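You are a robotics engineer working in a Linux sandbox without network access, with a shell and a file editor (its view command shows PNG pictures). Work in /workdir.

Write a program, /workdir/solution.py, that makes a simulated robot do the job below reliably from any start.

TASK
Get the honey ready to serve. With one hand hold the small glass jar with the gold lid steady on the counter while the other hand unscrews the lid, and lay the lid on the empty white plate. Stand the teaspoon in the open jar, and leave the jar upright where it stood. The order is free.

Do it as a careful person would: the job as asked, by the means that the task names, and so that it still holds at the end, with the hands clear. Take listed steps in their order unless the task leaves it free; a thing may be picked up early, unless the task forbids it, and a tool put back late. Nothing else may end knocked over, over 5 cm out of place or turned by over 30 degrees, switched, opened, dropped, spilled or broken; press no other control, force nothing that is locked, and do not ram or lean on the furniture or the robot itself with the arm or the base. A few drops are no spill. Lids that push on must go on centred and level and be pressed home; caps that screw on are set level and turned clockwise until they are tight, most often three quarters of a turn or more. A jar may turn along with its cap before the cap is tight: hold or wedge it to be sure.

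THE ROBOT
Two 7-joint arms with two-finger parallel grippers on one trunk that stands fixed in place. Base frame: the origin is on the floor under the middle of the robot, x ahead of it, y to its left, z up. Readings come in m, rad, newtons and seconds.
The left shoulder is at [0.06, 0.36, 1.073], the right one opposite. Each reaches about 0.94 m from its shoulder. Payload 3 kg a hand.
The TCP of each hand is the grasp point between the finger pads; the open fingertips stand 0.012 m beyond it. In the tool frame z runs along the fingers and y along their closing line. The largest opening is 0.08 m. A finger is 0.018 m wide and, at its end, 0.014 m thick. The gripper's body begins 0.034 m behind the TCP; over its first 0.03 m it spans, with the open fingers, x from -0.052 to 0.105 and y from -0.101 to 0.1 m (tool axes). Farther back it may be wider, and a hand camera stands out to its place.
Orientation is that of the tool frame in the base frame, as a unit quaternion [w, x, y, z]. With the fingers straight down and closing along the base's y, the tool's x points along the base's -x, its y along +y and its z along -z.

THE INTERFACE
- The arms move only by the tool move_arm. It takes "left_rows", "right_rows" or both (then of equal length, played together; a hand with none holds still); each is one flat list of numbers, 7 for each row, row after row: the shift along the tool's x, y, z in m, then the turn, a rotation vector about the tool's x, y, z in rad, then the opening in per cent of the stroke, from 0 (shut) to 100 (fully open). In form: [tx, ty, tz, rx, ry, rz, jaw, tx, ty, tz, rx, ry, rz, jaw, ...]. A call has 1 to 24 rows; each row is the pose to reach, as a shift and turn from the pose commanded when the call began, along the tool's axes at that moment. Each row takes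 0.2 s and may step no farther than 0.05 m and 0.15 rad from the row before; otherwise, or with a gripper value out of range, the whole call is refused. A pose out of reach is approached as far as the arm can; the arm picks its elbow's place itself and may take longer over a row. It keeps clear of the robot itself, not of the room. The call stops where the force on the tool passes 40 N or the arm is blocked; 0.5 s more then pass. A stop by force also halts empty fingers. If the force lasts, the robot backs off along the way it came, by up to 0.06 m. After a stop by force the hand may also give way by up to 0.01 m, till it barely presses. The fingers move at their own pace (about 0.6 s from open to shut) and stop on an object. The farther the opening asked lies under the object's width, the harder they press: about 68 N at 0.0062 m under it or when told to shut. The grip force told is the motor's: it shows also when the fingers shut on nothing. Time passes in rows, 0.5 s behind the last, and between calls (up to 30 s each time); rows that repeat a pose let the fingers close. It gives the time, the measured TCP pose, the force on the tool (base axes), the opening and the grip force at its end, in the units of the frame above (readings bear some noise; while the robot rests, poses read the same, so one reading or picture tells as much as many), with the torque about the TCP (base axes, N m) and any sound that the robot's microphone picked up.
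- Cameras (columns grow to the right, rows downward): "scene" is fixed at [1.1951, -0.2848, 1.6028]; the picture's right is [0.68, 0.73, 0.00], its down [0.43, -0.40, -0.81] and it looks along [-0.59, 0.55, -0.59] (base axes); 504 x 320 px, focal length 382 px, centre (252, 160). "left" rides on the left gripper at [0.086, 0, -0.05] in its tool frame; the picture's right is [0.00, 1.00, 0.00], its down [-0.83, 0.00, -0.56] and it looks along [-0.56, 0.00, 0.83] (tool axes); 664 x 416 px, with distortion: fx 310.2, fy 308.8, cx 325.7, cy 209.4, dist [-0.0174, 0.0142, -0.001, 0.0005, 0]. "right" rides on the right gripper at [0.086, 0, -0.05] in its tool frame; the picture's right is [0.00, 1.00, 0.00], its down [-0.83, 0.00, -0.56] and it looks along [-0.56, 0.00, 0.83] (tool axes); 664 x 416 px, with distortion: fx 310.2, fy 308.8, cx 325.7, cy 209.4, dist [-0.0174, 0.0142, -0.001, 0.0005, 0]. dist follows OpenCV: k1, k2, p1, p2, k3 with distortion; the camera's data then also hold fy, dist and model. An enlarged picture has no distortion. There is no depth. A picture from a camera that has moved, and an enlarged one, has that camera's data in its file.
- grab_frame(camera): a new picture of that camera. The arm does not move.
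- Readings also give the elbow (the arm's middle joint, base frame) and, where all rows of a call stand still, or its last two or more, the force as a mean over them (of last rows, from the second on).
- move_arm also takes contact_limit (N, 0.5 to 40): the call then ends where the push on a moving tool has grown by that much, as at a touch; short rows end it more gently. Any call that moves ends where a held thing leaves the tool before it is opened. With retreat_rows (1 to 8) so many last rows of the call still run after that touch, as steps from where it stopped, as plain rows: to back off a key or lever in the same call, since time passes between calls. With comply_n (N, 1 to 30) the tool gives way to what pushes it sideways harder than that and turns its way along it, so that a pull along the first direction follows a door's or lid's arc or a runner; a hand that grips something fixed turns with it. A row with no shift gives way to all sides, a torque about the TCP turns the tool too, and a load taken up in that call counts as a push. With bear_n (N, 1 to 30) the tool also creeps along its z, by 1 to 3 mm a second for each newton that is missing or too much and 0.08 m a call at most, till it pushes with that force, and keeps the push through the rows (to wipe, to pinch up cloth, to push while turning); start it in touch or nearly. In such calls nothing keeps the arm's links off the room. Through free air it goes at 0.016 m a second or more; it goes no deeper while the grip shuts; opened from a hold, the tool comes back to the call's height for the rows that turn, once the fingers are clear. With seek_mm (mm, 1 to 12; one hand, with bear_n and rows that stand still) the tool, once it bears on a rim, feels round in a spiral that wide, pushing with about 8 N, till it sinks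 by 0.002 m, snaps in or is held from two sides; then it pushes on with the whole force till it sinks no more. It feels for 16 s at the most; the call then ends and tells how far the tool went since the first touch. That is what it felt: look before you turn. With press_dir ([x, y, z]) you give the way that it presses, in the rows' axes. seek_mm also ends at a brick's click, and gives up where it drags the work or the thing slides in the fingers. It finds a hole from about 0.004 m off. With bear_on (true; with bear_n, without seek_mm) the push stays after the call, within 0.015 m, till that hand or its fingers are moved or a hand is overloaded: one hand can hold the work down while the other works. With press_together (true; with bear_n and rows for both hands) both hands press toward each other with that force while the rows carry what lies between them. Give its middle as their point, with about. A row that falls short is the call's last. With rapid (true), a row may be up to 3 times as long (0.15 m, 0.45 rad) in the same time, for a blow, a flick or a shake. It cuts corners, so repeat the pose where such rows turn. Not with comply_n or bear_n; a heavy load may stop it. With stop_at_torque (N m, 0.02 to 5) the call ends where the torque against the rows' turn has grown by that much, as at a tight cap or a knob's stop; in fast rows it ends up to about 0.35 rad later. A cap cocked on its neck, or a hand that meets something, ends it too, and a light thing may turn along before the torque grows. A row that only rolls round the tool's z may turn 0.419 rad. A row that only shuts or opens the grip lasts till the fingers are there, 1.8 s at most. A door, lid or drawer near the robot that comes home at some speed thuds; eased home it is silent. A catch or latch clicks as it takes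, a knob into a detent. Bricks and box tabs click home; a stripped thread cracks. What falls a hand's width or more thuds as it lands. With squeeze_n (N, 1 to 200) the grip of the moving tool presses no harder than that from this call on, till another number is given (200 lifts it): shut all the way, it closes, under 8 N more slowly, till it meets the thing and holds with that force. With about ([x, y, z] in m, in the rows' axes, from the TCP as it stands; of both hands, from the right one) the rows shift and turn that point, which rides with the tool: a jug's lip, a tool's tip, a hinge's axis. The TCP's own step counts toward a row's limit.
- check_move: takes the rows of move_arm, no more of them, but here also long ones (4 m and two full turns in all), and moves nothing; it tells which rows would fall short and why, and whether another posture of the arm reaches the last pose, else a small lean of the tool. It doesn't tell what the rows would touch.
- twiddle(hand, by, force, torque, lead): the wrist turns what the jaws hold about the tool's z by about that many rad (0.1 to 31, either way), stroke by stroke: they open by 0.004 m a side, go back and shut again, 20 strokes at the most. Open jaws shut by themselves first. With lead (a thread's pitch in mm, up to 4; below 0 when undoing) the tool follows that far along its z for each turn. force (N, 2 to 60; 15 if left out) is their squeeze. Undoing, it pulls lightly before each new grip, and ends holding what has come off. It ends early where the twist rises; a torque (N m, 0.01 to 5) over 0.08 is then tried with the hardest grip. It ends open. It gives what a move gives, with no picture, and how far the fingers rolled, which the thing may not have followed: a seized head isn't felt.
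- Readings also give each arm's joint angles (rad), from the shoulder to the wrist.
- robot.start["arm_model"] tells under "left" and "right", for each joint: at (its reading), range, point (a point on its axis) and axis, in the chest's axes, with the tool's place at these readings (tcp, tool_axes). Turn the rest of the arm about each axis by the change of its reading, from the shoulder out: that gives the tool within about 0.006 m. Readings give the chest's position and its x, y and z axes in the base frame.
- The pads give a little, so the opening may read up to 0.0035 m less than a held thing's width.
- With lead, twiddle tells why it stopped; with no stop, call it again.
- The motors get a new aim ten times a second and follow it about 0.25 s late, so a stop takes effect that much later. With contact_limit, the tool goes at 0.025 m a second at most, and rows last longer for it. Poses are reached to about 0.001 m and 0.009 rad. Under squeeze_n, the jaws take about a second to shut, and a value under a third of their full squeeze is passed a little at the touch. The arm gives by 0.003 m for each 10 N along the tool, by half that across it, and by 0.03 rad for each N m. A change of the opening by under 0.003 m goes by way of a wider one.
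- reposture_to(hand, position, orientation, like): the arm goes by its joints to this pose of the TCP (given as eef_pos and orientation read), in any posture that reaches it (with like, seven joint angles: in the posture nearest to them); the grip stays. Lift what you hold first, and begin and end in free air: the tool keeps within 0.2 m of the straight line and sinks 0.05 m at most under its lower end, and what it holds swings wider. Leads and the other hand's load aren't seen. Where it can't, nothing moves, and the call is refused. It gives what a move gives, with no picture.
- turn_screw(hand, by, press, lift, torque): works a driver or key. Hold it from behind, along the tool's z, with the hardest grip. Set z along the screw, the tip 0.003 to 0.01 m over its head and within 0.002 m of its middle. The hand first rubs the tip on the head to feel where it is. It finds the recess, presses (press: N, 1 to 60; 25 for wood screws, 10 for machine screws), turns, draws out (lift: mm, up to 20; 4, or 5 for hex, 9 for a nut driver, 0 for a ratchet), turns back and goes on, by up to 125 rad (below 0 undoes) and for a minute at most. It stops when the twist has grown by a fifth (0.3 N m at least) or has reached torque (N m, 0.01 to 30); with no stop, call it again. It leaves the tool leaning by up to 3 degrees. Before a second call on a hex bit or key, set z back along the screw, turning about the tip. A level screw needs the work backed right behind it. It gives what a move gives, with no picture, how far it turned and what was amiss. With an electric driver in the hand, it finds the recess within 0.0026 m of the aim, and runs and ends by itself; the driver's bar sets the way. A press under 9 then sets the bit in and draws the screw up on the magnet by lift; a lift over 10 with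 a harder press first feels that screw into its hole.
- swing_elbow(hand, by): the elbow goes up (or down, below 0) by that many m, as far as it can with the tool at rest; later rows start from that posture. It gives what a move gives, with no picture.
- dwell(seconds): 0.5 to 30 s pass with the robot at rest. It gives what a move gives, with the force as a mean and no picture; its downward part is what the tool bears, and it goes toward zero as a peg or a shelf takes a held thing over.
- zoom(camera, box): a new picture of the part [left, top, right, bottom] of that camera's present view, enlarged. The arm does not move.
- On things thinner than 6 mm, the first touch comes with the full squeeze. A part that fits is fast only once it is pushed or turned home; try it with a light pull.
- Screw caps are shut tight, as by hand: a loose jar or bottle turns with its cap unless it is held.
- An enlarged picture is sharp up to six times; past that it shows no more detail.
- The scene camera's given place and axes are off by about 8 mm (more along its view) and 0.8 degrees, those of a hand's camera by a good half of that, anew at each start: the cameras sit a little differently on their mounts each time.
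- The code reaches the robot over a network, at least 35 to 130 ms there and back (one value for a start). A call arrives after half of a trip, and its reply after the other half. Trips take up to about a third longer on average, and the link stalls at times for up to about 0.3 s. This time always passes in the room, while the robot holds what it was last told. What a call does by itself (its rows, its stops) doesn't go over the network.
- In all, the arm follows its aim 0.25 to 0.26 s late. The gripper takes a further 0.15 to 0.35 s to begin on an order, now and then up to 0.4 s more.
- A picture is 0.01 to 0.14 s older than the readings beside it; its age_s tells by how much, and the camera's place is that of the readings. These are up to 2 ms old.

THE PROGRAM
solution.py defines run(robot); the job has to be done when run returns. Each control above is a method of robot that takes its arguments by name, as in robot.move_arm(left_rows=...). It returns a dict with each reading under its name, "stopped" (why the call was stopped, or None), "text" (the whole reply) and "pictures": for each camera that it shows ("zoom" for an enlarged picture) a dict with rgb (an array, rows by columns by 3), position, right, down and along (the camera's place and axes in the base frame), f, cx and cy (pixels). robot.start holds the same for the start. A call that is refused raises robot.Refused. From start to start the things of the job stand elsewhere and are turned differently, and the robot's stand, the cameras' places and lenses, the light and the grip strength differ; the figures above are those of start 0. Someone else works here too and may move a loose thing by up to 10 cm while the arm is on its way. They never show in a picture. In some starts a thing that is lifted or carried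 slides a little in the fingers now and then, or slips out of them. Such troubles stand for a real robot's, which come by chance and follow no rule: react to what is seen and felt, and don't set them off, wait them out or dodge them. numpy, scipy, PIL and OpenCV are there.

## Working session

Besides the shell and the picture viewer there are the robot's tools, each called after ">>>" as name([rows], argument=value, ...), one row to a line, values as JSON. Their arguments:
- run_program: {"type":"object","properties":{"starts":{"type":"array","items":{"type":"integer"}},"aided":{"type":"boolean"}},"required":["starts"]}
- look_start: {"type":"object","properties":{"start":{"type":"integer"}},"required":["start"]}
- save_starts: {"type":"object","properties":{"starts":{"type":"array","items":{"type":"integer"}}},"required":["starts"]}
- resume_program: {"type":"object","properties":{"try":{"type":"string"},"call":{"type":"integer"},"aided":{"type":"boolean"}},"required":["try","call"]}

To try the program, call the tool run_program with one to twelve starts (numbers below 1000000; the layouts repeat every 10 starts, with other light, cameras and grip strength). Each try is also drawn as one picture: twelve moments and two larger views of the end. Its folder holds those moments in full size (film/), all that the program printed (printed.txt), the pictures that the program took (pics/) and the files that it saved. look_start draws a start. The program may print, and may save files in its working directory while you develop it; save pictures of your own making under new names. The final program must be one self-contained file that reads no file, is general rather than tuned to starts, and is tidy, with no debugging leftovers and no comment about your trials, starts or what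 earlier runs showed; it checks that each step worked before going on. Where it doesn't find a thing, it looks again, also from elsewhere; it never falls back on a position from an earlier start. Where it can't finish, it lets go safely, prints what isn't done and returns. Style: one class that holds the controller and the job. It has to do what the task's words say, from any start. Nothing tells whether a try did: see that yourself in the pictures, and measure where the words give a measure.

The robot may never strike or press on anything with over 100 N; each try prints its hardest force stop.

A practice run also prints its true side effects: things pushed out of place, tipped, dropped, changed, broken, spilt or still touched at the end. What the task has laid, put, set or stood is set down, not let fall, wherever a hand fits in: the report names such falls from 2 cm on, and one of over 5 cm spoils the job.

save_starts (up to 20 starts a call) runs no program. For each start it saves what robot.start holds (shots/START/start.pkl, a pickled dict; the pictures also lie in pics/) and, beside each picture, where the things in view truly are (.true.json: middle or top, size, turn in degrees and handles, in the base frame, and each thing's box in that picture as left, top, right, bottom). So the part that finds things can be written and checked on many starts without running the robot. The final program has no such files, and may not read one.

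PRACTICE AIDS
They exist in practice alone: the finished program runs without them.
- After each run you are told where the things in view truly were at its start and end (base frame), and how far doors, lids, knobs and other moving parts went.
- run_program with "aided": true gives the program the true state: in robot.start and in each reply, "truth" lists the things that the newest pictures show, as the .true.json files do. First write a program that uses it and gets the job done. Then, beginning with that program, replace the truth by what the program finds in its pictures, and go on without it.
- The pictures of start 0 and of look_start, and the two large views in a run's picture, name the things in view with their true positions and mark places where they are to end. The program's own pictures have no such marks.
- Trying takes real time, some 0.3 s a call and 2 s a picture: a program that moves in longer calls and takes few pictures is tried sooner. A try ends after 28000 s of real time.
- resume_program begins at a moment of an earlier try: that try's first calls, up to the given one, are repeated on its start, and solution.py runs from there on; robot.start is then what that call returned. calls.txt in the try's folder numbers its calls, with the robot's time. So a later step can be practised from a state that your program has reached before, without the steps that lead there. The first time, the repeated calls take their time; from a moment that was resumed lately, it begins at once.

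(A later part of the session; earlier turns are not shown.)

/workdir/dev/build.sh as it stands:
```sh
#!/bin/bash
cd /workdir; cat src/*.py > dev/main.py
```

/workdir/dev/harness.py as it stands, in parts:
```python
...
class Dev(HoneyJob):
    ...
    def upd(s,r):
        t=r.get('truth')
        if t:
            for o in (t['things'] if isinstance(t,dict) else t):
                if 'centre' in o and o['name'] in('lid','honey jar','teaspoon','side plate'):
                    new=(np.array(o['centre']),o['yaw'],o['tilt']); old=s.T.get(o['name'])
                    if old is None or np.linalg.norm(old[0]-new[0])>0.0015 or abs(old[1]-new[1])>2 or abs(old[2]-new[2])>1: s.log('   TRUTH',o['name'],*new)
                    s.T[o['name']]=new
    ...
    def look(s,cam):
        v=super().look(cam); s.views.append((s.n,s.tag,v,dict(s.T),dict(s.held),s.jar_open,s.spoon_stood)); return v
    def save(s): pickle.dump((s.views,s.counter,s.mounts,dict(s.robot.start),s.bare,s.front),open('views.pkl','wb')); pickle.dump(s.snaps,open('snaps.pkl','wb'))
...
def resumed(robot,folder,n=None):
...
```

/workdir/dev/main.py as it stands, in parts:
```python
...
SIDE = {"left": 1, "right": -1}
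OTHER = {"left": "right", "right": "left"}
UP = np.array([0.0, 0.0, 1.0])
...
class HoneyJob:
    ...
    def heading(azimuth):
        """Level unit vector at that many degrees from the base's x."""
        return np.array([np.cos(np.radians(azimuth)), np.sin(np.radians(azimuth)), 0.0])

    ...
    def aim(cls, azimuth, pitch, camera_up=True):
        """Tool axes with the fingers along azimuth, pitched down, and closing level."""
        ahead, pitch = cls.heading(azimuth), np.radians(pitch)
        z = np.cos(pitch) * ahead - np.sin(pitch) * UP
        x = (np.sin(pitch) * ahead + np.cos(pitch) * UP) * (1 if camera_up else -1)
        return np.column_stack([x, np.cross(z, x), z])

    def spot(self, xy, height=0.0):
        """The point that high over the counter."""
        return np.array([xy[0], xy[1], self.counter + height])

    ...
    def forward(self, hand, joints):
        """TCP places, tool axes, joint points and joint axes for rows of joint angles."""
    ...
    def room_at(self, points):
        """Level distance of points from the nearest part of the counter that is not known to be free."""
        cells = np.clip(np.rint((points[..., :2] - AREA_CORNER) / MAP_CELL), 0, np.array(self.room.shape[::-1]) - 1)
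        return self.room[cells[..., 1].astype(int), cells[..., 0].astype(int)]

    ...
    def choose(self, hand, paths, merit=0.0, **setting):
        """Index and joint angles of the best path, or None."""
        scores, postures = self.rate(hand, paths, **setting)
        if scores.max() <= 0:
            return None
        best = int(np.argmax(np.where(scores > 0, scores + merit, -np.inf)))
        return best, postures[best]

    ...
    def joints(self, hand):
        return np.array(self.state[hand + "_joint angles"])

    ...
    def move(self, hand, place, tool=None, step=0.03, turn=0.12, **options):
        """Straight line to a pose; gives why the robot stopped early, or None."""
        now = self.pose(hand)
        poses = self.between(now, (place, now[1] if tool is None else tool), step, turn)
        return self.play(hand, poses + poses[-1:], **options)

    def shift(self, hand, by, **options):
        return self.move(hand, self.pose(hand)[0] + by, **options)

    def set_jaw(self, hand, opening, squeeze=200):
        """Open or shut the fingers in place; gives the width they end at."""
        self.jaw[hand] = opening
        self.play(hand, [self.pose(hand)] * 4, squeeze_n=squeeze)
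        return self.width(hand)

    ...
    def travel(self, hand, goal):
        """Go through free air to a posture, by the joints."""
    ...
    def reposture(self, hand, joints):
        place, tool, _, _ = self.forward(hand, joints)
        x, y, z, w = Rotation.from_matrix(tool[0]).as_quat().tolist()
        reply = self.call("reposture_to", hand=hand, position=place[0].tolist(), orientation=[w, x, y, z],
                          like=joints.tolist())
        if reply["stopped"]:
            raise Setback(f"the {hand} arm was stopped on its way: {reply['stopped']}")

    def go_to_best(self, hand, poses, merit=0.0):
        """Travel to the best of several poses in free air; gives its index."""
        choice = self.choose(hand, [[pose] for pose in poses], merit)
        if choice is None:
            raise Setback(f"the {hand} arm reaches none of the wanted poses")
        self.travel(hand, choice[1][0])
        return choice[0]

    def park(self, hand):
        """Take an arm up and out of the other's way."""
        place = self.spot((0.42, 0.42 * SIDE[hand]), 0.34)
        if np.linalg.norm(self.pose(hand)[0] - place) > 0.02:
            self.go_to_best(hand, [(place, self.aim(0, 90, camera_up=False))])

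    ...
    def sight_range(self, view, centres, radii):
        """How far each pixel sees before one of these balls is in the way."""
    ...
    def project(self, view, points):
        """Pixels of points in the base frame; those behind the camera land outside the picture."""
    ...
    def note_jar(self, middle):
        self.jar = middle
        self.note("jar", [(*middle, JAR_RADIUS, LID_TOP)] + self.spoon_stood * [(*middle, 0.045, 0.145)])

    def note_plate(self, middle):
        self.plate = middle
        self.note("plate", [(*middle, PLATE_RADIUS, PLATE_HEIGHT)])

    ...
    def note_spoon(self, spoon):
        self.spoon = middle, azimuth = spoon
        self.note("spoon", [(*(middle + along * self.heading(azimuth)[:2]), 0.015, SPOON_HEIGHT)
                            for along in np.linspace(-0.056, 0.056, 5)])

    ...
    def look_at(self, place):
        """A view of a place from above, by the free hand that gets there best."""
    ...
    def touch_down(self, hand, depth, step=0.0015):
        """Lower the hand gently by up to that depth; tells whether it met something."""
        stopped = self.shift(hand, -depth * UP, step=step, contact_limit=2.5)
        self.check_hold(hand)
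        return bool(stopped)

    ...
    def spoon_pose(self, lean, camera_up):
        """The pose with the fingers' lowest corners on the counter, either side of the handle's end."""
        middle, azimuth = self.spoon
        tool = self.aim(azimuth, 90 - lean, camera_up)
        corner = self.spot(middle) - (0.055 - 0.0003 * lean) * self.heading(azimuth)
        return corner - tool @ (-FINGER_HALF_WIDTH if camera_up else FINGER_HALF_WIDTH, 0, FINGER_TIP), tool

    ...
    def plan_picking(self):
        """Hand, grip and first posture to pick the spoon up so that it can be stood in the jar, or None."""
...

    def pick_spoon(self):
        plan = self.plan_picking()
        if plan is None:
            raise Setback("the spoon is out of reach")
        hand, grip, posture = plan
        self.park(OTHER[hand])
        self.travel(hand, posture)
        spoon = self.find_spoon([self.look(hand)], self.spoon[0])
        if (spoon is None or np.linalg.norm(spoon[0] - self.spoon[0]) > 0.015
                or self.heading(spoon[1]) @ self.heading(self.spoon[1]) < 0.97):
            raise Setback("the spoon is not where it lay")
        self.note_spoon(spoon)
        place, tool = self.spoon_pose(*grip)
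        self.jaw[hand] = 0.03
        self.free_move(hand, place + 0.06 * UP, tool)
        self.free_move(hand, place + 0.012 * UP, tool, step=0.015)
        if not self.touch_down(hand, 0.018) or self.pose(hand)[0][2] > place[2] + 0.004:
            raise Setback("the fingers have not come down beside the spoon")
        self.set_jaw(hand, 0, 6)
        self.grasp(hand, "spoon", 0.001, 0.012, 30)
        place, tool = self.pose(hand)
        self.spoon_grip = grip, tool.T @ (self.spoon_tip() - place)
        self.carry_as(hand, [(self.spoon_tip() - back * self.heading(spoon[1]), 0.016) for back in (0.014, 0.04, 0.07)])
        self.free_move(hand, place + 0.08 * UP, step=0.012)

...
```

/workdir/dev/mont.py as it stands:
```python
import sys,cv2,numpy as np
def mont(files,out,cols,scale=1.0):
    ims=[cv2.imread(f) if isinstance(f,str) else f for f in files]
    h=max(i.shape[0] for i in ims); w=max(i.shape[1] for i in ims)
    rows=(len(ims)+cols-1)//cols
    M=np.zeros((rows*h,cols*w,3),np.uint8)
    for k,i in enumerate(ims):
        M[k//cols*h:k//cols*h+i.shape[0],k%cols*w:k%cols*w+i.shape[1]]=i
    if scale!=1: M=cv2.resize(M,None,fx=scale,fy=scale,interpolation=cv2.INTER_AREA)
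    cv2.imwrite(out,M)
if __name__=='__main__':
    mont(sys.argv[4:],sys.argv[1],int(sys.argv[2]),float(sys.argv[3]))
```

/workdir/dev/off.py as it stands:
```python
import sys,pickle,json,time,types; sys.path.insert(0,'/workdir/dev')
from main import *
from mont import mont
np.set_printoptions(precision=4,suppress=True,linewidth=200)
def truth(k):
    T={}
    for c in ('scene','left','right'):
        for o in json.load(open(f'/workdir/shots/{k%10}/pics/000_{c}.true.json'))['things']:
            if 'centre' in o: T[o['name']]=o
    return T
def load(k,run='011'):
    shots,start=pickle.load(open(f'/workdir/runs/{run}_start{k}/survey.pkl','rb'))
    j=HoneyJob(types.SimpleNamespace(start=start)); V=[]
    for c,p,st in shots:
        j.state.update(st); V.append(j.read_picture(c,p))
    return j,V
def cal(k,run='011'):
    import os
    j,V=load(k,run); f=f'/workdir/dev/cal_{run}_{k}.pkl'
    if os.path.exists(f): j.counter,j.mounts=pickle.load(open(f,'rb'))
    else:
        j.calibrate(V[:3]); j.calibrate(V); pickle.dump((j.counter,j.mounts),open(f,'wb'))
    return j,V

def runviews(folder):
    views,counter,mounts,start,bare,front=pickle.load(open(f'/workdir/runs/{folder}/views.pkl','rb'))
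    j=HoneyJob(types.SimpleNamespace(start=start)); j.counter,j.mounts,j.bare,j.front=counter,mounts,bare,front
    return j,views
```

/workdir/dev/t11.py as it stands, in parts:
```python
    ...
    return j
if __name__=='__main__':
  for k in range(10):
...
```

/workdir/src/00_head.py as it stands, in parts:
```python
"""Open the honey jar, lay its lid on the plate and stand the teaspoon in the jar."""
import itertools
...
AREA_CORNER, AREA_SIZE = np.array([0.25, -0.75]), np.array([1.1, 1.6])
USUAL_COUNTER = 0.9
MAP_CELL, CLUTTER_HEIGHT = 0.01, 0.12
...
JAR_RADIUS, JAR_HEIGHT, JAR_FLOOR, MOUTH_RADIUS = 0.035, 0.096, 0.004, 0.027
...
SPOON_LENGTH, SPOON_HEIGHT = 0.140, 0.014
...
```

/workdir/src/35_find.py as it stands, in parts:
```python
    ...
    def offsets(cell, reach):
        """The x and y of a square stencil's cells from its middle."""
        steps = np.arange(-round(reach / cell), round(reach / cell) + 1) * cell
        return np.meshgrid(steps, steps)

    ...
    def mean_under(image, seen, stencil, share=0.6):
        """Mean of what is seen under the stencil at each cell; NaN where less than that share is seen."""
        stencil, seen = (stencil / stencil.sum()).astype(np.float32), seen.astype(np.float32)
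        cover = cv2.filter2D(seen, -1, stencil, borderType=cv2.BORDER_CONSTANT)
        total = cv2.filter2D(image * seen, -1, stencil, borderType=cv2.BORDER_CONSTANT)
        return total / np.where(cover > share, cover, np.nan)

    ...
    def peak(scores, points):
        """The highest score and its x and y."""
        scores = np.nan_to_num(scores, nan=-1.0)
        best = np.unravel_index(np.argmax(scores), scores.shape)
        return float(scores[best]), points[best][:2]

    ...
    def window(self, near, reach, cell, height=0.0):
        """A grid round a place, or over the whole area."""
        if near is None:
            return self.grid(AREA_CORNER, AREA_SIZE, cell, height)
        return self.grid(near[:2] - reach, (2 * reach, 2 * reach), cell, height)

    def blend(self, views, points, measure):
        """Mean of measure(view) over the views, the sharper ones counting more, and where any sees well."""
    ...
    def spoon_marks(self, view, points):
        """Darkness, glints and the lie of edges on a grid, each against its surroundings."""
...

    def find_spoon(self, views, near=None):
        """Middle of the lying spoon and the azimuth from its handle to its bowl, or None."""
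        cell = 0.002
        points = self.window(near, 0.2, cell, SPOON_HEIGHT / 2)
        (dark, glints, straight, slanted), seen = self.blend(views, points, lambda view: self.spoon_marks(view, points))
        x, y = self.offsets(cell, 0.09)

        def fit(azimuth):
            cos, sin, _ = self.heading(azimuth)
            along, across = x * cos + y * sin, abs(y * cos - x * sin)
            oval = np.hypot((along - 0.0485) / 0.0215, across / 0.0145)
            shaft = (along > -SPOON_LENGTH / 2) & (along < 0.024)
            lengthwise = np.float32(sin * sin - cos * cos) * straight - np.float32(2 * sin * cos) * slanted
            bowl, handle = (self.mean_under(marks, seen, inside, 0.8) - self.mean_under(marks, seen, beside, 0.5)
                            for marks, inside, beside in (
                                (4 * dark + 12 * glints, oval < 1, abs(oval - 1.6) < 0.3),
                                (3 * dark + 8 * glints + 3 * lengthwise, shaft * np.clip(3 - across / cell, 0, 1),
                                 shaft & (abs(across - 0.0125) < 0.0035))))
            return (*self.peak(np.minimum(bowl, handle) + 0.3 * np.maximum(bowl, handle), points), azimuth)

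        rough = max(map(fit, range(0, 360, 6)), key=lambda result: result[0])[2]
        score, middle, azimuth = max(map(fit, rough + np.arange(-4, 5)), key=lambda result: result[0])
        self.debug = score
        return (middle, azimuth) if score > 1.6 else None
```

View /workdir/dev/m.png

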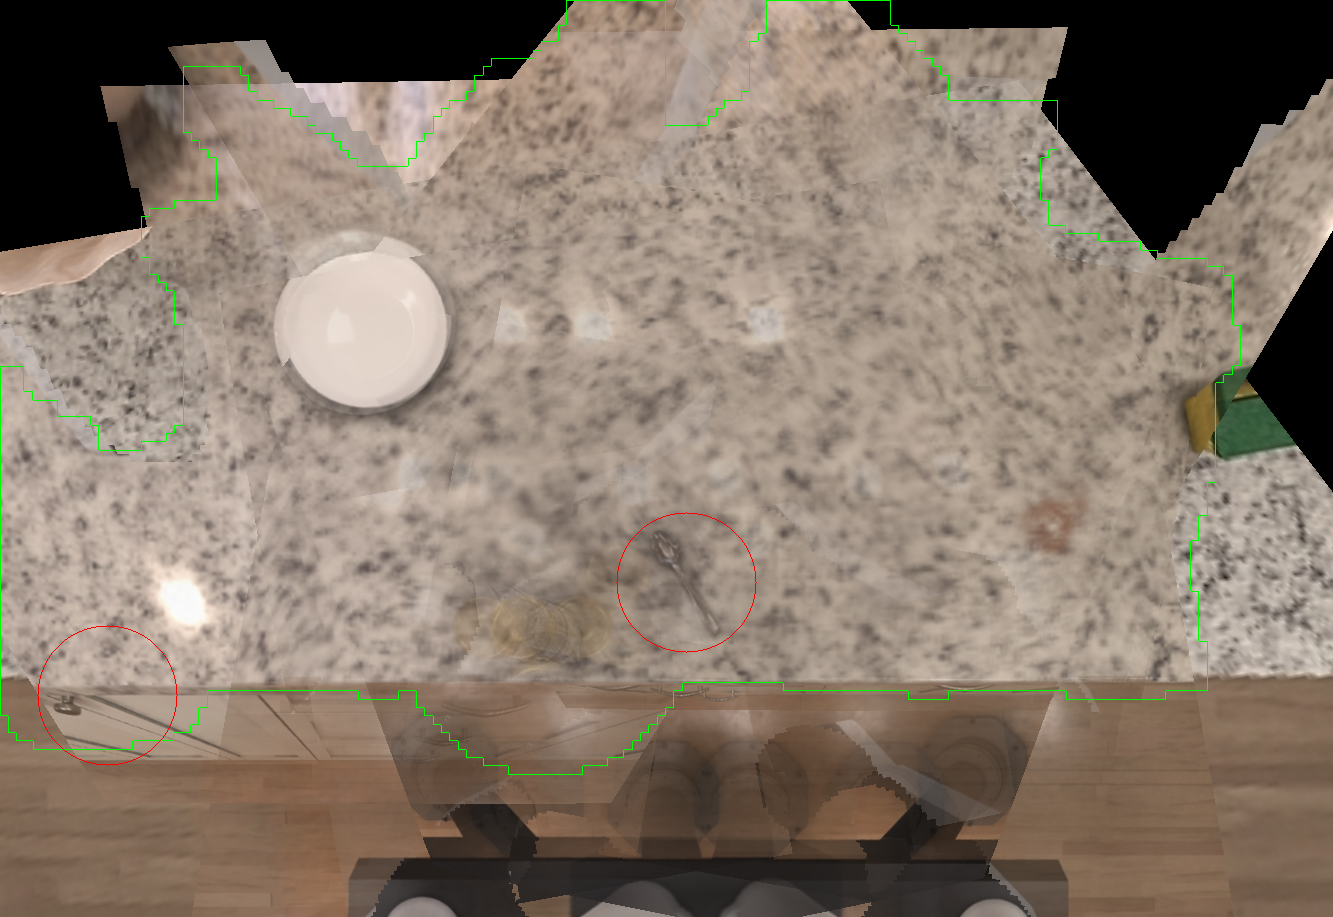

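```bash
cd /workdir && python - <<'E'
p='src/35_find.py'; s=open(p).read()
old=s[s.index('    def find_spoon('):]
new='''    def past_jar(self, view):
        """The view without what the jar hides."""
        balls = np.array([self.spot(self.jar, height) for height in (0.02, 0.05, 0.08)])
        reach = np.minimum(view.reach, self.sight_range(view, balls, np.full(3, JAR_RADIUS + 0.005)))
        return SimpleNamespace(**{**vars(view), "reach": reach})

    def find_spoon(self, views, near=None):
        """Middle of the lying spoon and the azimuth from its handle to its bowl, or None."""
        cell = 0.002
        points = self.window(near, 0.2, cell, SPOON_HEIGHT / 2)
        points = points[:, (points[0, :, 0] > self.front) & (points[0, :, 0] < FARTHEST)]
        (dark, glints, straight, slanted), seen = self.blend(
            views, points, lambda view: self.spoon_marks(self.past_jar(view), points))
        seen &= self.room_at(points) > 0
        x, y = self.offsets(cell, 0.09)

        def fit(azimuth):
            cos, sin, _ = self.heading(azimuth)
            along, across = x * cos + y * sin, abs(y * cos - x * sin)
            oval = np.hypot((along - 0.0485) / 0.0215, across / 0.0145)
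            shaft = (along > -SPOON_LENGTH / 2) & (along < 0.024)
            lengthwise = np.float32(sin * sin - cos * cos) * straight - np.float32(2 * sin * cos) * slanted
            bowl, handle = (self.mean_under(marks, seen, inside, 0.8) - self.mean_under(marks, seen, beside, 0.5)
                            for marks, inside, beside in (
                                (4 * dark + 12 * glints, oval < 1, abs(oval - 1.6) < 0.3),
                                (3 * dark + 8 * glints + 3 * lengthwise, shaft * np.clip(3 - across / cell, 0, 1),
                                 shaft & (abs(across - 0.0125) < 0.0035))))
            self.maps[azimuth] = np.minimum(bowl, handle) + 0.3 * np.maximum(bowl, handle), points
            return (*self.peak(np.minimum(bowl, handle) + 0.3 * np.maximum(bowl, handle), points), azimuth)

        self.maps = {}
        rough = max(map(fit, range(0, 360, 6)), key=lambda result: result[0])[2]
        score, middle, azimuth = max(map(fit, rough + np.arange(-4, 5)), key=lambda result: result[0])
        self.debug = score
        return (middle, azimuth) if score > 1.6 else None
'''
s=s.replace(old,new); open(p,'w').write(s)
p='src/00_head.py'; s=open(p).read()
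s=s.replace("USUAL_COUNTER = 0.9","USUAL_COUNTER, FARTHEST = 0.9, 1.1"); open(p,'w').write(s)
E
dev/build.sh; cd dev; cat > t14.py <<'E'
from off import *
import glob
def report(j,V,T,near,tag):
    c,yaw,tilt=T['teaspoon']; t=time.time(); r=j.find_spoon(V,near)
    P=list(j.maps.values())[0][1]; d=np.linalg.norm(P[...,:2]-c[:2],axis=2)
    true=max(np.nan_to_num(m,nan=-1)[d<0.012].max() if (d<0.012).any() else -1 for a,(m,_) in j.maps.items() if abs((a-yaw+180)%360-180)<10)
    flip=max(np.nan_to_num(m,nan=-1)[d<0.06].max() if (d<0.06).any() else -1 for a,(m,_) in j.maps.items() if abs((a-yaw+180)%360-180)>20)
    M=np.nan_to_num(np.array([m for m,_ in j.maps.values()]),nan=-1).max(0)*(d>0.06); k=np.unravel_index(M.argmax(),M.shape)
    print(tag,'tilt',tilt,'true %.2f flip %.2f rival %.2f'%(true,flip,M.max()),P[k][:2],'err',r and ((r[0]-c[:2])*1000).round(),r and (r[1]-yaw+180)%360-180,'%.0fs'%(time.time()-t),flush=True)
if __name__=='__main__':
  for d in sorted(glob.glob('../runs/'+sys.argv[1])):
    j,vs=runviews(d.split('/')[-1]); T=vs[0][3]; T={**vs[10][3],**T}
    j.note_jar(T['honey jar'][0][:2]); j.note_plate(T['side plate'][0][:2])
    report(j,[v[2] for v in vs if v[1] in('survey','tour')],T,None,d[-11:]+' survey')
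    for v in vs:
        if v[1]=='pick_spoon': j.note_jar(v[3]['honey jar'][0][:2]); report(j,[v[2]],v[3],v[3]['teaspoon'][0][:2],'      close')
E
(python t14.py '016_*' > o1.txt &  python t14.py '014_*' > o2.txt; wait); cat o1.txt o2.txt
```

```text
016_start10 survey tilt 0 true 2.47 flip 1.24 rival 1.60 [0.704 0.098] err [-1.  0.] 0.0 12s
      close tilt 0 true 2.84 flip 1.55 rival 1.91 [0.705 0.098] err [2. 2.] 0.0 2s
016_start11 survey tilt 0 true 2.88 flip 1.21 rival 1.49 [ 0.504 -0.114] err [-2.  0.] 0.0 13s
      close tilt 0 true 3.38 flip 1.65 rival 1.66 [ 0.504 -0.112] err [0. 0.] 1.0 2s
016_start13 survey tilt 0 true 2.72 flip 1.55 rival 1.38 [0.724 0.28 ] err [1. 4.] 0.0 11s
      close tilt 0 true 3.52 flip 1.67 rival 1.84 [ 0.491 -0.23 ] err [2. 0.] -2.0 2s
016_start14 survey tilt 0 true 2.51 flip 0.98 rival 1.36 [ 0.48 -0.27] err [ 1. -0.] -1.0 11s
      close tilt 0 true 3.43 flip 1.35 rival 1.76 [0.953 0.014] err [-2. -2.] -1.0 2s
016_start15 survey tilt 0 true 2.22 flip 1.41 rival 1.47 [ 0.534 -0.124] err [5. 2.] 0.0 11s
      close tilt 0 true 3.26 flip 1.81 rival 1.74 [ 0.533 -0.032] err [6. 4.] 1.0 2s
016_start16 survey tilt 0 true 2.88 flip 1.29 rival 1.50 [ 0.48 -0.27] err [ 0. -1.] -1.0 14s
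      close tilt 0 true 3.41 flip 1.55 rival 1.62 [0.722 0.011] err [ 2. -2.] -1.0 2s
016_start17 survey tilt 0 true 2.19 flip 1.12 rival 1.36 [0.788 0.286] err [-1. -0.] 0.0 11s
      close tilt 0 true 2.31 flip 1.28 rival 1.70 [ 0.697 -0.152] err [-0.  0.] 1.0 3s
016_start18 survey tilt 0 true 3.22 flip 1.40 rival 1.60 [0.34  0.156] err [ 2. -1.] 1.0 13s
      close tilt 0 true 3.45 flip 1.39 rival 1.31 [ 0.412 -0.215] err [ 2. -2.] 0.0 2s
016_start19 survey tilt 0 true 2.60 flip 0.99 rival 1.48 [0.53 0.56] err [-1.  4.] 2.0 11s
      close tilt 18 true 2.23 flip 1.79 rival 1.28 [0.534 0.095] err [0. 2.] -2.0 2s
016_start20 survey tilt 0 true 2.18 flip 1.13 rival 1.72 [ 0.53  -0.266] err [-3. -2.] 0.0 10s
      close tilt 0 true -1.00 flip -1.00 rival -0.00 [ 0.651 -0.034] err None None 2s
016_start23 survey tilt 0 true 2.85 flip 1.53 rival 1.86 [ 0.782 -0.56 ] err [1. 2.] 0.0 13s
      close tilt 0 true 3.48 flip 1.71 rival 2.07 [ 0.483 -0.332] err [2. 0.] 0.0 2s
016_start24 survey tilt 0 true 2.52 flip 1.12 rival 1.38 [0.796 0.318] err [-1. -0.] -1.0 11s
      close tilt 0 true 3.21 flip 1.32 rival 1.53 [0.949 0.012] err [ 0. -2.] -1.0 2s
/014_start0 survey tilt 0 true 2.38 flip 1.18 rival 1.40 [0.886 0.34 ] err [-1. -2.] 0.0 11s
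      close tilt 0 true 2.85 flip 1.48 rival 1.85 [0.705 0.098] err [-2. -2.] 0.0 2s
/014_start1 survey tilt 0 true 2.71 flip 1.20 rival 1.79 [ 0.432 -0.146] err [-2.  0.] 0.0 13s
      close tilt 0 true 2.88 flip 1.52 rival 2.36 [ 0.434 -0.096] err [-4. -2.] -1.0 2s
/014_start2 survey tilt 0 true 2.71 flip 1.55 rival 1.60 [1.038 0.14 ] err [-3.  3.] 2.0 10s
/014_start4 survey tilt 0 true 2.52 flip 1.01 rival 1.29 [0.796 0.318] err [-1. -0.] -1.0 10s
      close tilt 0 true 3.45 flip 1.35 rival 1.57 [ 0.961 -0.018] err [-2. -2.] -1.0 2s
/014_start5 survey tilt 0 true 2.56 flip 1.56 rival 1.63 [ 0.534 -0.128] err [5. 2.] 3.0 10s
      close tilt 0 true 3.41 flip 2.00 rival 1.96 [ 0.535 -0.026] err [6. 2.] 1.0 2s
/014_start6 survey tilt 0 true 2.79 flip 1.20 rival 1.43 [ 0.796 -0.126] err [0. 1.] -1.0 14s
      close tilt 0 true 3.26 flip 1.57 rival 1.59 [ 0.7   -0.071] err [ 2. -2.] -1.0 2s
/014_start7 survey tilt 0 true 2.53 flip 1.38 rival 1.94 [0.484 0.672] err [-1. -0.] 0.0 13s
      close tilt 0 true 2.59 flip 1.40 rival 1.55 [ 0.701 -0.152] err [-2.  2.] 0.0 2s
/014_start8 survey tilt 0 true 3.07 flip 1.35 rival 1.61 [ 0.34  -0.202] err [ 2. -1.] 0.0 14s
      close tilt 0 true 3.30 flip 1.29 rival 1.33 [ 0.412 -0.215] err [ 2. -2.] 0.0 2s
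/014_start9 survey tilt 0 true 2.21 flip 0.93 rival 1.32 [ 0.732 -0.002] err [ 1. -0.] 0.0 11s
      close tilt 0 true 2.83 flip 1.41 rival 1.60 [ 0.733 -0.002] err [-0.  2.] -1.0 2s
```

```bash
cd /workdir && grep -h "== pick_spoon" runs/016_start17/log.txt runs/016_start15/log.txt; cat > solution.py <<'E'
import sys; sys.path.insert(0,'/workdir/dev')
from harness import *
def run(robot):
    folder,n={0.588:('016_start20',84),0.615:('016_start17',None)}[0.588]
    j=resumed(robot,folder,n); h='left'; j.park('right')
    j.note_spoon((np.array([0.651,0.026]),31))
    rng=np.random.default_rng(1)
    for trial in range(9):
        j.tag='drop'
        j.look_at(j.spoon[0]+(0,0.001)); 
        c,yaw,tilt=j.T['teaspoon']; j.note_spoon((c[:2],yaw)); print(trial,c,yaw,tilt)
        plan=j.plan_picking()
        if plan is None: print('no plan'); break
        h,grip,q=plan; j.park(OTHER[h]); j.travel(h,q); j.tag='close'; j.look(h)
        place,tool=j.spoon_pose(*grip); j.jaw[h]=0.03
        j.move(h,place+0.06*UP,tool); j.move(h,place+0.01*UP,tool); j.touch_down(h,0.018)
        w=j.set_jaw(h,0,30); j.shift(h,0.1*UP)
        j.go_to_best(h,[(j.spot((0.78,-0.04),0.2),j.aim(-SIDE[h]*a,p,not grip[1])) for a in rng.uniform(0,90,3) for p in rng.uniform(35,80,1)])
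        j.set_jaw(h,0.08); j.note_spoon((np.array([0.78,-0.04]),0)); print('   ',h,grip,w)
    j.save()
E
```

```text
[82 172s] == pick_spoon []
[83 175s] == pick_spoon []
```

>>> resume_program(try="016_start20", call=84, aided=true)

```text
start 20: the program crashed; ended at 241 s after 39 calls; force stops 0; side effects: teaspoon is still touched; picture: runs/019_start20/film.png
truly, at the start (base frame, m): honey jar middle [0.588, 0.189, 0.973], turned 48.0 degrees; side plate middle [0.951, 0.407, 0.935], turned -26.0 degrees; teaspoon middle [0.651, 0.026, 0.932], turned 31.0 degrees; honey jar top [0.588, 0.189, 0.929], turned 48.0 degrees; lid middle [0.588, 0.189, 1.017], turned 48.0 degrees
truly, at the end (base frame, m): honey jar middle [0.588, 0.19, 0.973], turned 48.0 degrees; side plate middle [0.951, 0.407, 0.935], turned -26.0 degrees; teaspoon middle [0.791, -0.121, 1.032], turned 102.0 degrees; honey jar top [0.588, 0.19, 0.929], turned 48.0 degrees
0 [0.651 0.026 0.932] 31.0 0
    left (25, True) 0.0076
1 [ 0.79  -0.123  0.932] 102.0 5
Traceback (most recent call last):
  File "solution.py", line 18, in run
    j.go_to_best(h,[(j.spot((0.78,-0.04),0.2),j.aim(-SIDE[h]*a,p,not grip[1])) for a in rng.uniform(0,90,3) for p in rng.uniform(35,80,1)])
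    ~~~~~~~~~~~~^^^^^^^^^^^^^^^^^^^^^^^^^^^^^^^^^^^^^^^^^^^^^^^^^^^^^^^^^^^^^^^^^^^^^^^^^^^^^^^^^^^^^^^^^^^^^^^^^^^^^^^^^^^^^^^^^^^^^^^^^^^
  File "/workdir/dev/main.py", line 347, in go_to_best
    self.travel(hand, choice[1][0])
    ~~~~~~~~~~~^^^^^^^^^^^^^^^^^^^^
  File "/workdir/dev/main.py", line 332, in travel
    raise Setback(f"no free way for the {hand} arm")
main.Setback: no free way for the right arm
```

```bash
cd /workdir; tail -12 runs/019_start20/log.txt | cut -c1-260
```

```text
[114 233s] move_arm right {} p [ 0.7998 -0.1666  0.9498] F [-0.2, 0.8, 0.1] T [0.0, 0.01, 0.01] w 0.0299 clr [0.101 0.004] 
[115 235s] move_arm right {'contact_limit': 2.5} p [ 0.7995 -0.1668  0.94  ] F [0.0, 0.4, 0.6] T [-0.04, 0.0, -0.03] w 0.0299 clr [ 0.092 -0.001] ["stopped in row 9 (right hand): the force on the tool changed by as much as was asked; the commanded pose now lie
[116 238s] move_arm right {'squeeze_n': 30} p [ 0.7995 -0.1669  0.9401] F [0.5, 0.1, -0.9] T [-0.01, 0.0, -0.01] w 0.0074 clr [ 0.091 -0.01 ] 
[116 238s]    TRUTH teaspoon [ 0.79  -0.122  0.932] 102.0 3
[117 240s] move_arm right {} p [ 0.7997 -0.1653  1.0398] F [0.8, 0.3, 0.1] T [-0.02, -0.03, 0.03] w 0.0074 clr [0.158 0.09 ] 
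[117 240s]    TRUTH teaspoon [ 0.79  -0.121  1.032] 102.0 3
[118 240s] REFUSED reposture_to it found no way there; nothing moved
[119 240s] REFUSED reposture_to it found no way there; nothing moved
[120 240s] REFUSED reposture_to it found no way there; nothing moved
[121 240s] REFUSED reposture_to it found no way there; nothing moved
[122 240s] REFUSED reposture_to it found no way there; nothing moved
[123 240s] REFUSED reposture_to it found no way there; nothing moved
```

```bash
cd /workdir && grep -n "reposture_to\|^11[5-9]\|^3[0-9] " runs/019_start20/calls.txt | tail -12; cat > solution.py <<'E'
import sys; sys.path.insert(0,'/workdir/dev')
from harness import *
def run(robot):
    j=resumed(robot,'016_start20',84); h='right'; j.things.pop('spoon'); j.jaw[h]=0
    print(j.joints(h),j.chains[h]['low'],j.chains[h]['high'])
    rng=np.random.default_rng(1); rng.uniform(0,90,3); [rng.uniform(35,80,1) for k in range(3)]
    poses=[(j.spot((0.78,-0.04),0.2),j.aim(a,p,False)) for a in rng.uniform(0,90,3) for p in rng.uniform(35,80,1)]
    c=j.choose(h,[[p] for p in poses]); goal=c[1][0]; print(goal)
    start=j.joints(h)
    for part in (0.25,0.2,0.1,0.05):
        q=start+part*(goal-start); p,t,pts,_=j.forward(h,q)
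        try: j.reposture(h,q); print(part,'ok',q,j.joints(h)); break
        except robot.Refused as e: print(part,e,q,p,pts[0,3])
E
```

```text
92:92 193.0 s reposture_to
100:100 205.3 s reposture_to
101:101 206.9 s reposture_to
103:103 211.9 s reposture_to
104:104 213.8 s reposture_to
105:105 216.7 s reposture_to
106:106 219.4 s reposture_to
109:109 225.6 s reposture_to
110:110 228.7 s reposture_to
115:115 235.2 s move_arm
116:116 238.2 s move_arm
117:117 239.8 s move_arm
```

>>> resume_program(try="019_start20", call=117, aided=true)

```text
start 20: the program ran to its end; ended at 241 s after 1 calls; force stops 0; side effects: teaspoon is still touched; picture: runs/020_start20/film.png
truly, at the start (base frame, m): honey jar middle [0.588, 0.189, 0.973], turned 48.0 degrees; side plate middle [0.951, 0.407, 0.935], turned -26.0 degrees; teaspoon middle [0.651, 0.026, 0.932], turned 31.0 degrees; honey jar top [0.588, 0.189, 0.929], turned 48.0 degrees; lid middle [0.588, 0.189, 1.017], turned 48.0 degrees
truly, at the end (base frame, m): honey jar middle [0.588, 0.19, 0.973], turned 48.0 degrees; side plate middle [0.951, 0.407, 0.935], turned -26.0 degrees; teaspoon middle [0.783, -0.111, 1.044], turned 129.0 degrees
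[0.098 0.808 0.099 0.977 0.365 1.389 1.461] [-2.8623 -1.7279 -2.8623  0.1047 -2.8623 -0.576  -3.6477] [2.8623 1.7279 2.8623 3.0369 2.8623 3.1241 2.0769]
[ 0.3779  0.5717  0.0345  1.2287  0.0802  0.9844 -0.2716]
0.25 ok [0.168  0.7489 0.0829 1.0399 0.2938 1.2879 1.0278] [0.168 0.752 0.086 1.035 0.288 1.29  1.031]
```

```bash
cd /workdir && sed -i 's/for part in (0.25,0.2,0.1,0.05):/for part in (1,0.75,0.5,0.33):/' solution.py && sed -i 's/^    start=j.joints(h)/    start=j.joints(h); print(j.rate(h,[[p] for p in poses]))/' solution.py && grep -c REFUSED runs/*/log.txt | grep -v ":0"
```

```text
runs/019_start20/log.txt:6
```

>>> resume_program(try="019_start20", call=117, aided=true)

```text
start 20: the program ran to its end; ended at 242 s after 2 calls; force stops 0; side effects: teaspoon is still touched; picture: runs/021_start20/film.png
truly, at the start (base frame, m): honey jar middle [0.588, 0.189, 0.973], turned 48.0 degrees; side plate middle [0.951, 0.407, 0.935], turned -26.0 degrees; teaspoon middle [0.651, 0.026, 0.932], turned 31.0 degrees; honey jar top [0.588, 0.189, 0.929], turned 48.0 degrees; lid middle [0.588, 0.189, 1.017], turned 48.0 degrees
truly, at the end (base frame, m): honey jar middle [0.588, 0.19, 0.973], turned 48.0 degrees; side plate middle [0.951, 0.407, 0.935], turned -26.0 degrees; teaspoon middle [0.77, -0.071, 1.075], turned -177.0 degrees; honey jar top [0.588, 0.19, 0.929], turned 48.0 degrees; middle unit top drawer middle [0.795, 0.207, 0.77], slid to 0.0 (shut 0.0, open 0.48)
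truly, parts that move: middle unit top drawer slides from 0 (shut) to 480 (open) mm: 0 at the start, 0 to 0 on the way, 0 at the end
[0.098 0.808 0.099 0.977 0.365 1.389 1.461] [-2.8623 -1.7279 -2.8623  0.1047 -2.8623 -0.576  -3.6477] [2.8623 1.7279 2.8623 3.0369 2.8623 3.1241 2.0769]
[ 0.3779  0.5717  0.0345  1.2287  0.0802  0.9844 -0.2716]
(array([2.8999, 2.936 , 2.9246]), array([[[ 0.2327,  0.5246,  0.0897,  1.4141,  0.9939,  0.8818, -1.542 ]],

       [[ 0.2949,  0.5759,  0.1531,  1.2292,  0.0007,  0.9828, -0.2346]],

       [[ 0.3394,  0.5055,  0.0556,  1.3877,  0.3023,  0.7878, -0.6457]]]))
1 it found no way there; nothing moved [ 0.3779  0.5717  0.0345  1.2287  0.0802  0.9844 -0.2716] [[ 0.78   -0.04    1.1243]] [ 0.2823 -0.2687  1.2939]
0.75 ok [0.3079 0.6308 0.0506 1.1658 0.1514 1.0856 0.1615] [0.293 0.632 0.072 1.166 0.141 1.084 0.166]
```

```bash
cd /workdir/dev && cat > t15.py <<'E'
from off import *
ims=[]
for d in ('016_start13','016_start16','016_start17','016_start18'):
    j,vs=runviews(d)
    sel=[v for v in vs if v[1]=='stand_spoon']+[vs[-2]]
    for v in sel:
        c=j.project(v[2],j.spot(v[3]['honey jar'][0],0.09)).astype(int); im=cv2.copyMakeBorder(v[2].rgb,150,150,150,150,0)
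        ims.append(cv2.resize(im[c[1]+150-130:c[1]+150+110,c[0]+150-100:c[0]+150+100,::-1],None,fx=1.5,fy=1.5))
mont(ims,'m.png',8 if 0 else 4,0.9)
E
python t15.py
```

```text
(no output)
```

View /workdir/dev/m.png

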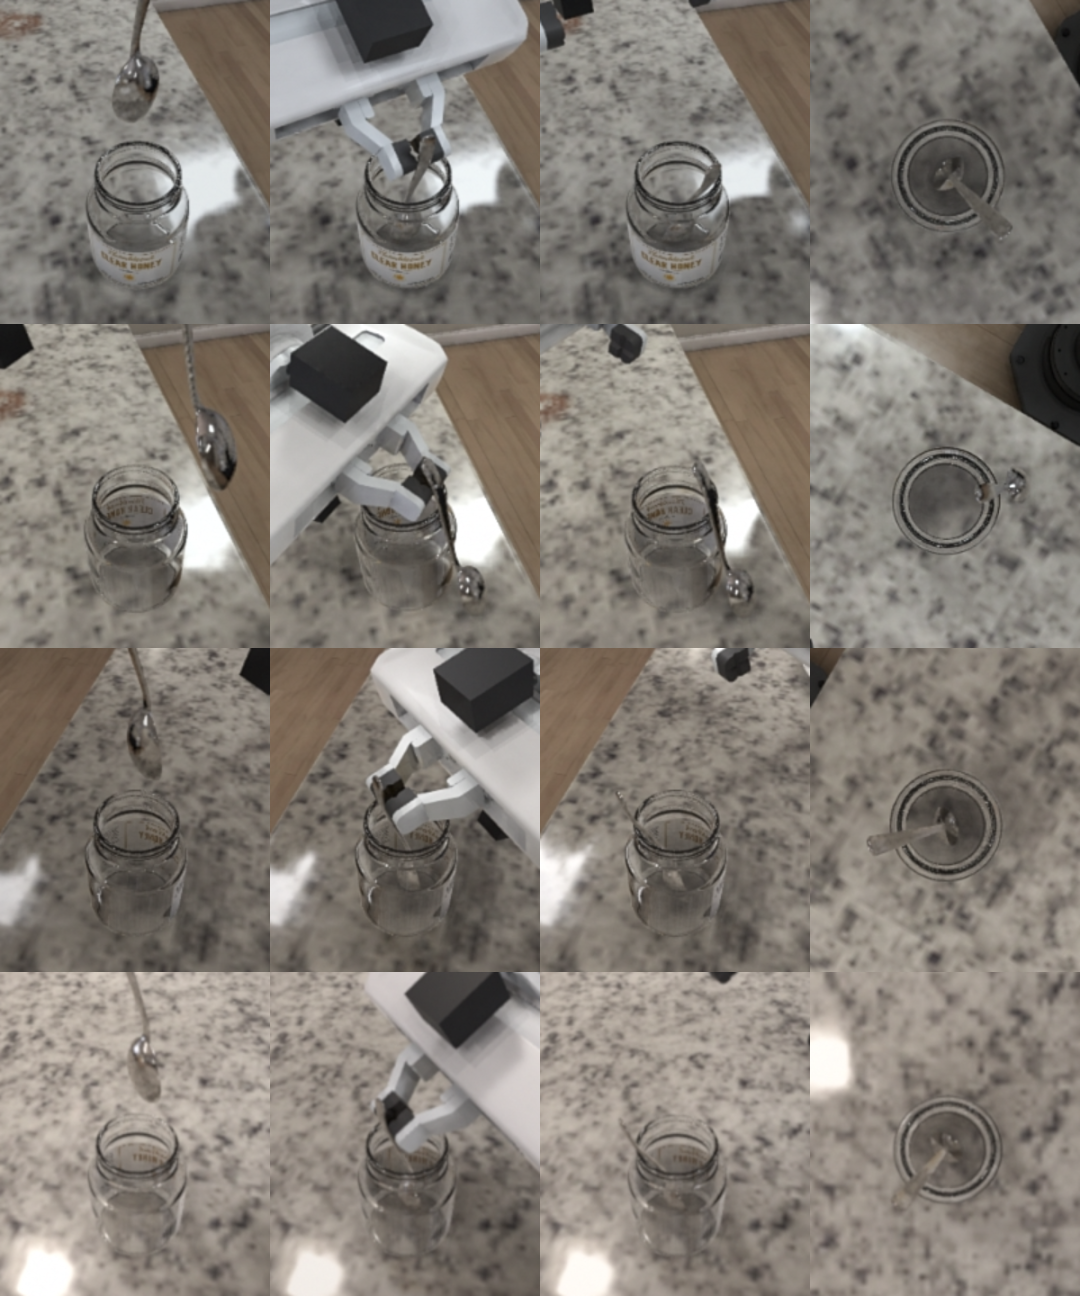

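```bash
cd /workdir && sed -n '/== pick_spoon/,$p' runs/016_start16/log.txt | grep -v "left {" | cut -c1-200 | sed -n 5,40p; for d in runs/016_start* runs/014_start*; do echo $d $(grep "TRUTH teaspoon" $d/log.txt | tail -1); done
```

```text
[91 181s]     find_spoon 1 -> (array([ 0.762, -0.08 ]), np.int64(126)) score 3.39 err mm [ 2. -3.]
[92 185s] move_arm right {} p [ 0.7885 -0.1186  0.9954] F [0.7, 0.1, -0.5] T [-0.01, 0.01, 0.02] w 0.0298 clr [0.144 0.046] 
[93 187s] move_arm right {} p [ 0.7869 -0.1165  0.9523] F [0.0, -0.1, -0.4] T [-0.02, 0.05, -0.01] w 0.0298 clr [0.111 0.005] 
[94 190s] move_arm right {'contact_limit': 2.5} p [ 0.7881 -0.1152  0.9388] F [0.3, 0.0, 0.2] T [0.01, 0.02, -0.02] w 0.0298 clr [ 0.097 -0.001] ["stopped in row 13 (right hand): the force on the tool
[95 194s] move_arm right {'squeeze_n': 6} p [ 0.788  -0.1149  0.9389] F [0.2, 0.1, 0.3] T [0.01, 0.04, -0.01] w 0.0079 clr [ 0.096 -0.011] 
[95 194s]    TRUTH teaspoon [ 0.76  -0.077  0.932] 126.0 4
[96 195s] move_arm right {'squeeze_n': 30} p [ 0.788  -0.1149  0.9389] F [-0.2, 0.3, 0.0] T [0.0, -0.01, -0.02] w 0.0079 clr [ 0.096 -0.011] 
[97 197s] move_arm right {} p [ 0.7876 -0.1163  1.0185] F [0.1, 0.3, -0.5] T [-0.02, -0.01, 0.0] w 0.0079 clr [0.144 0.072] 
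[97 197s]    TRUTH teaspoon [ 0.76  -0.078  1.012] 126.0 4
[97 197s] == stand_spoon []
[98 201s] reposture_to right {} p [ 0.6689 -0.1382  1.1546] F [0.3, 0.1, -1.3] T [0.04, -0.06, -0.02] w 0.0079 clr [0.193 0.102] 
[98 201s]    TRUTH teaspoon [ 0.631 -0.165  1.145] -141.0 24
[99 203s] reposture_to right {} p [ 0.6036 -0.1512  1.1885] F [-0.1, 0.6, 0.5] T [0.02, -0.01, -0.01] w 0.0079 clr [0.207 0.09 ] 
[99 203s]    TRUTH teaspoon [ 0.579 -0.163  1.145] -137.0 74
[100 205s] reposture_to right {} p [ 0.5683 -0.1634  1.1671] F [-0.6, -0.2, -0.8] T [-0.03, 0.03, 0.01] w 0.0079 clr [0.167 0.028] 
[100 205s]    TRUTH teaspoon [ 0.549 -0.144  1.123] 134.0 111
[104 209s]     find_mouth 1 -> [ 0.5716 -0.1652] score 0.56 err mm [ 0.6 -0.2]
[105 210s] move_arm right {} p [ 0.5674 -0.1641  1.1572] F [-0.3, 0.3, 0.0] T [0.03, -0.01, -0.03] w 0.0079 clr [0.158 0.018] 
[105 210s]    TRUTH teaspoon [ 0.549 -0.145  1.113] 133.0 111
[106 216s] move_arm right {'contact_limit': 2.5} p [ 0.5683 -0.1632  1.0862] F [0.7, 0.1, 0.0] T [0.0, 0.01, 0.01] w 0.0079 clr [ 0.1   -0.016] 
[106 216s]    TRUTH teaspoon [ 0.55  -0.144  1.042] 133.0 111
[107 219s] move_arm right {'contact_limit': 2.5} p [ 0.5676 -0.163   1.0567] F [-0.1, 0.7, -0.2] T [0.01, 0.01, 0.0] w 0.0079 clr [ 0.08  -0.016] 
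[107 219s]    TRUTH teaspoon [ 0.549 -0.144  1.012] 133.0 112
[108 223s] move_arm right {'contact_limit': 2.5} p [ 0.5681 -0.1622  1.034 ] F [-1.2, 0.6, 0.3] T [-0.01, 0.02, 0.01] w 0.0079 clr [ 0.067 -0.016] ["stopped in row 19 (right hand): the force on the to
[108 223s]    TRUTH honey jar [ 0.574 -0.168  0.973] -1.0 1
[108 223s]    TRUTH teaspoon [ 0.548 -0.141  0.991] 134.0 115
[111 226s] move_arm right {'squeeze_n': 200} p [ 0.5681 -0.1622  1.034 ] F [0.7, -0.3, -0.1] T [-0.01, 0.0, -0.02] w 0.0298 clr [ 0.067 -0.   ] 
[111 226s]    TRUTH teaspoon [ 0.547 -0.14   0.99 ] 134.0 114
[112 228s] move_arm right {} p [ 0.6172 -0.2144  1.0582] F [-0.8, 0.6, -0.6] T [0.01, 0.01, 0.02] w 0.0298 clr [0.132 0.038] 
[113 229s] move_arm right {} p [ 0.6188 -0.213   1.0831] F [-0.1, 0.2, -0.2] T [0.01, 0.01, 0.02] w 0.0298 clr [0.154 0.059] 
[114 231s] move_arm right {'squeeze_n': 200} p [ 0.6188 -0.213   1.0831] F [0.4, 0.0, 0.5] T [0.01, 0.05, 0.03] w 0.0799 clr [0.154 0.065] 
[119 237s] reposture_to right {} p [ 0.6359 -0.1836  1.1516] F [0.2, -0.4, 0.1] T [0.0, 0.0, 0.01] w 0.0799 clr [0.166 0.079] 
[120 239s] reposture_to right {} p [ 0.6251 -0.1541  1.1674] F [-0.4, -0.1, -0.1] T [-0.01, -0.04, 0.03] w 0.0799 clr [0.186 0.073] 
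[121 241s] reposture_to right {} p [ 0.6092 -0.1434  1.1546] F [-0.3, -0.6, -0.3] T [0.0, 0.02, 0.01] w 0.0799 clr [0.174 0.076] 
[130 253s] reposture_to right {} p [ 0.5505 -0.3086  1.2568] F [0.5, -0.1, 0.3] T [0.02, 0.0, -0.04] w 0.0799 clr [0.236 0.185] 
[131 255s] reposture_to right {} p [ 0.4202 -0.4205  1.2647] F [-0.5, 0.3, 0.5] T [0.04, -0.05, -0.02] w 0.0799 clr [0.233 0.277] 
runs/016_start10 [96 201s] TRUTH teaspoon [0.634 0.018 0.932] 31.0 0
runs/016_start11 [118 245s] TRUTH teaspoon [ 0.581 -0.096 0.93 ] 171.0 150
runs/016_start13 [109 226s] TRUTH teaspoon [0.599 0.014 0.996] -79.0 75
runs/016_start14 [111 226s] TRUTH teaspoon [ 0.565 -0.016 0.997] -46.0 77
runs/016_start15 [111 233s] TRUTH teaspoon [0.604 0.176 0.995] 47.0 73
runs/016_start16 [111 226s] TRUTH teaspoon [ 0.547 -0.14 0.99 ] 134.0 114
runs/016_start17 [109 229s] TRUTH teaspoon [ 0.608 -0.01 0.996] 45.0 75
runs/016_start18 [110 223s] TRUTH teaspoon [0.742 0.253 0.996] -128.0 74
runs/016_start19 [48 96s] TRUTH teaspoon [0.68 0.099 0.932] -119.0 18
runs/016_start20 [0 0s] TRUTH teaspoon [0.651 0.026 0.932] 31.0 0
runs/016_start23 [109 219s] TRUTH teaspoon [0.601 0.015 0.997] -68.0 77
runs/016_start24 [111 234s] TRUTH teaspoon [ 0.568 -0.018 0.996] -48.0 75
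runs/014_start0 [116 247s] TRUTH teaspoon [0.592 0.175 0.997] 104.0 79
runs/014_start1 [146 306s] TRUTH teaspoon [0.807 0.265 0.996] -83.0 75
runs/014_start2 [0 0s] TRUTH teaspoon [ 0.677 -0.071 0.932] -54.0 0
runs/014_start4 [110 222s] TRUTH teaspoon [ 0.567 -0.017 0.996] -38.0 74
runs/014_start5 [110 230s] TRUTH teaspoon [0.603 0.174 0.996] 54.0 75
runs/014_start6 [123 249s] TRUTH teaspoon [ 0.563 -0.155 0.996] -43.0 74
runs/014_start7 [108 222s] TRUTH teaspoon [ 0.608 -0.012 0.996] 42.0 75
runs/014_start8 [108 226s] TRUTH teaspoon [0.745 0.25 0.996] -149.0 76
runs/014_start9 [113 240s] TRUTH teaspoon [0.717 0.091 0.933] -79.0 176
```

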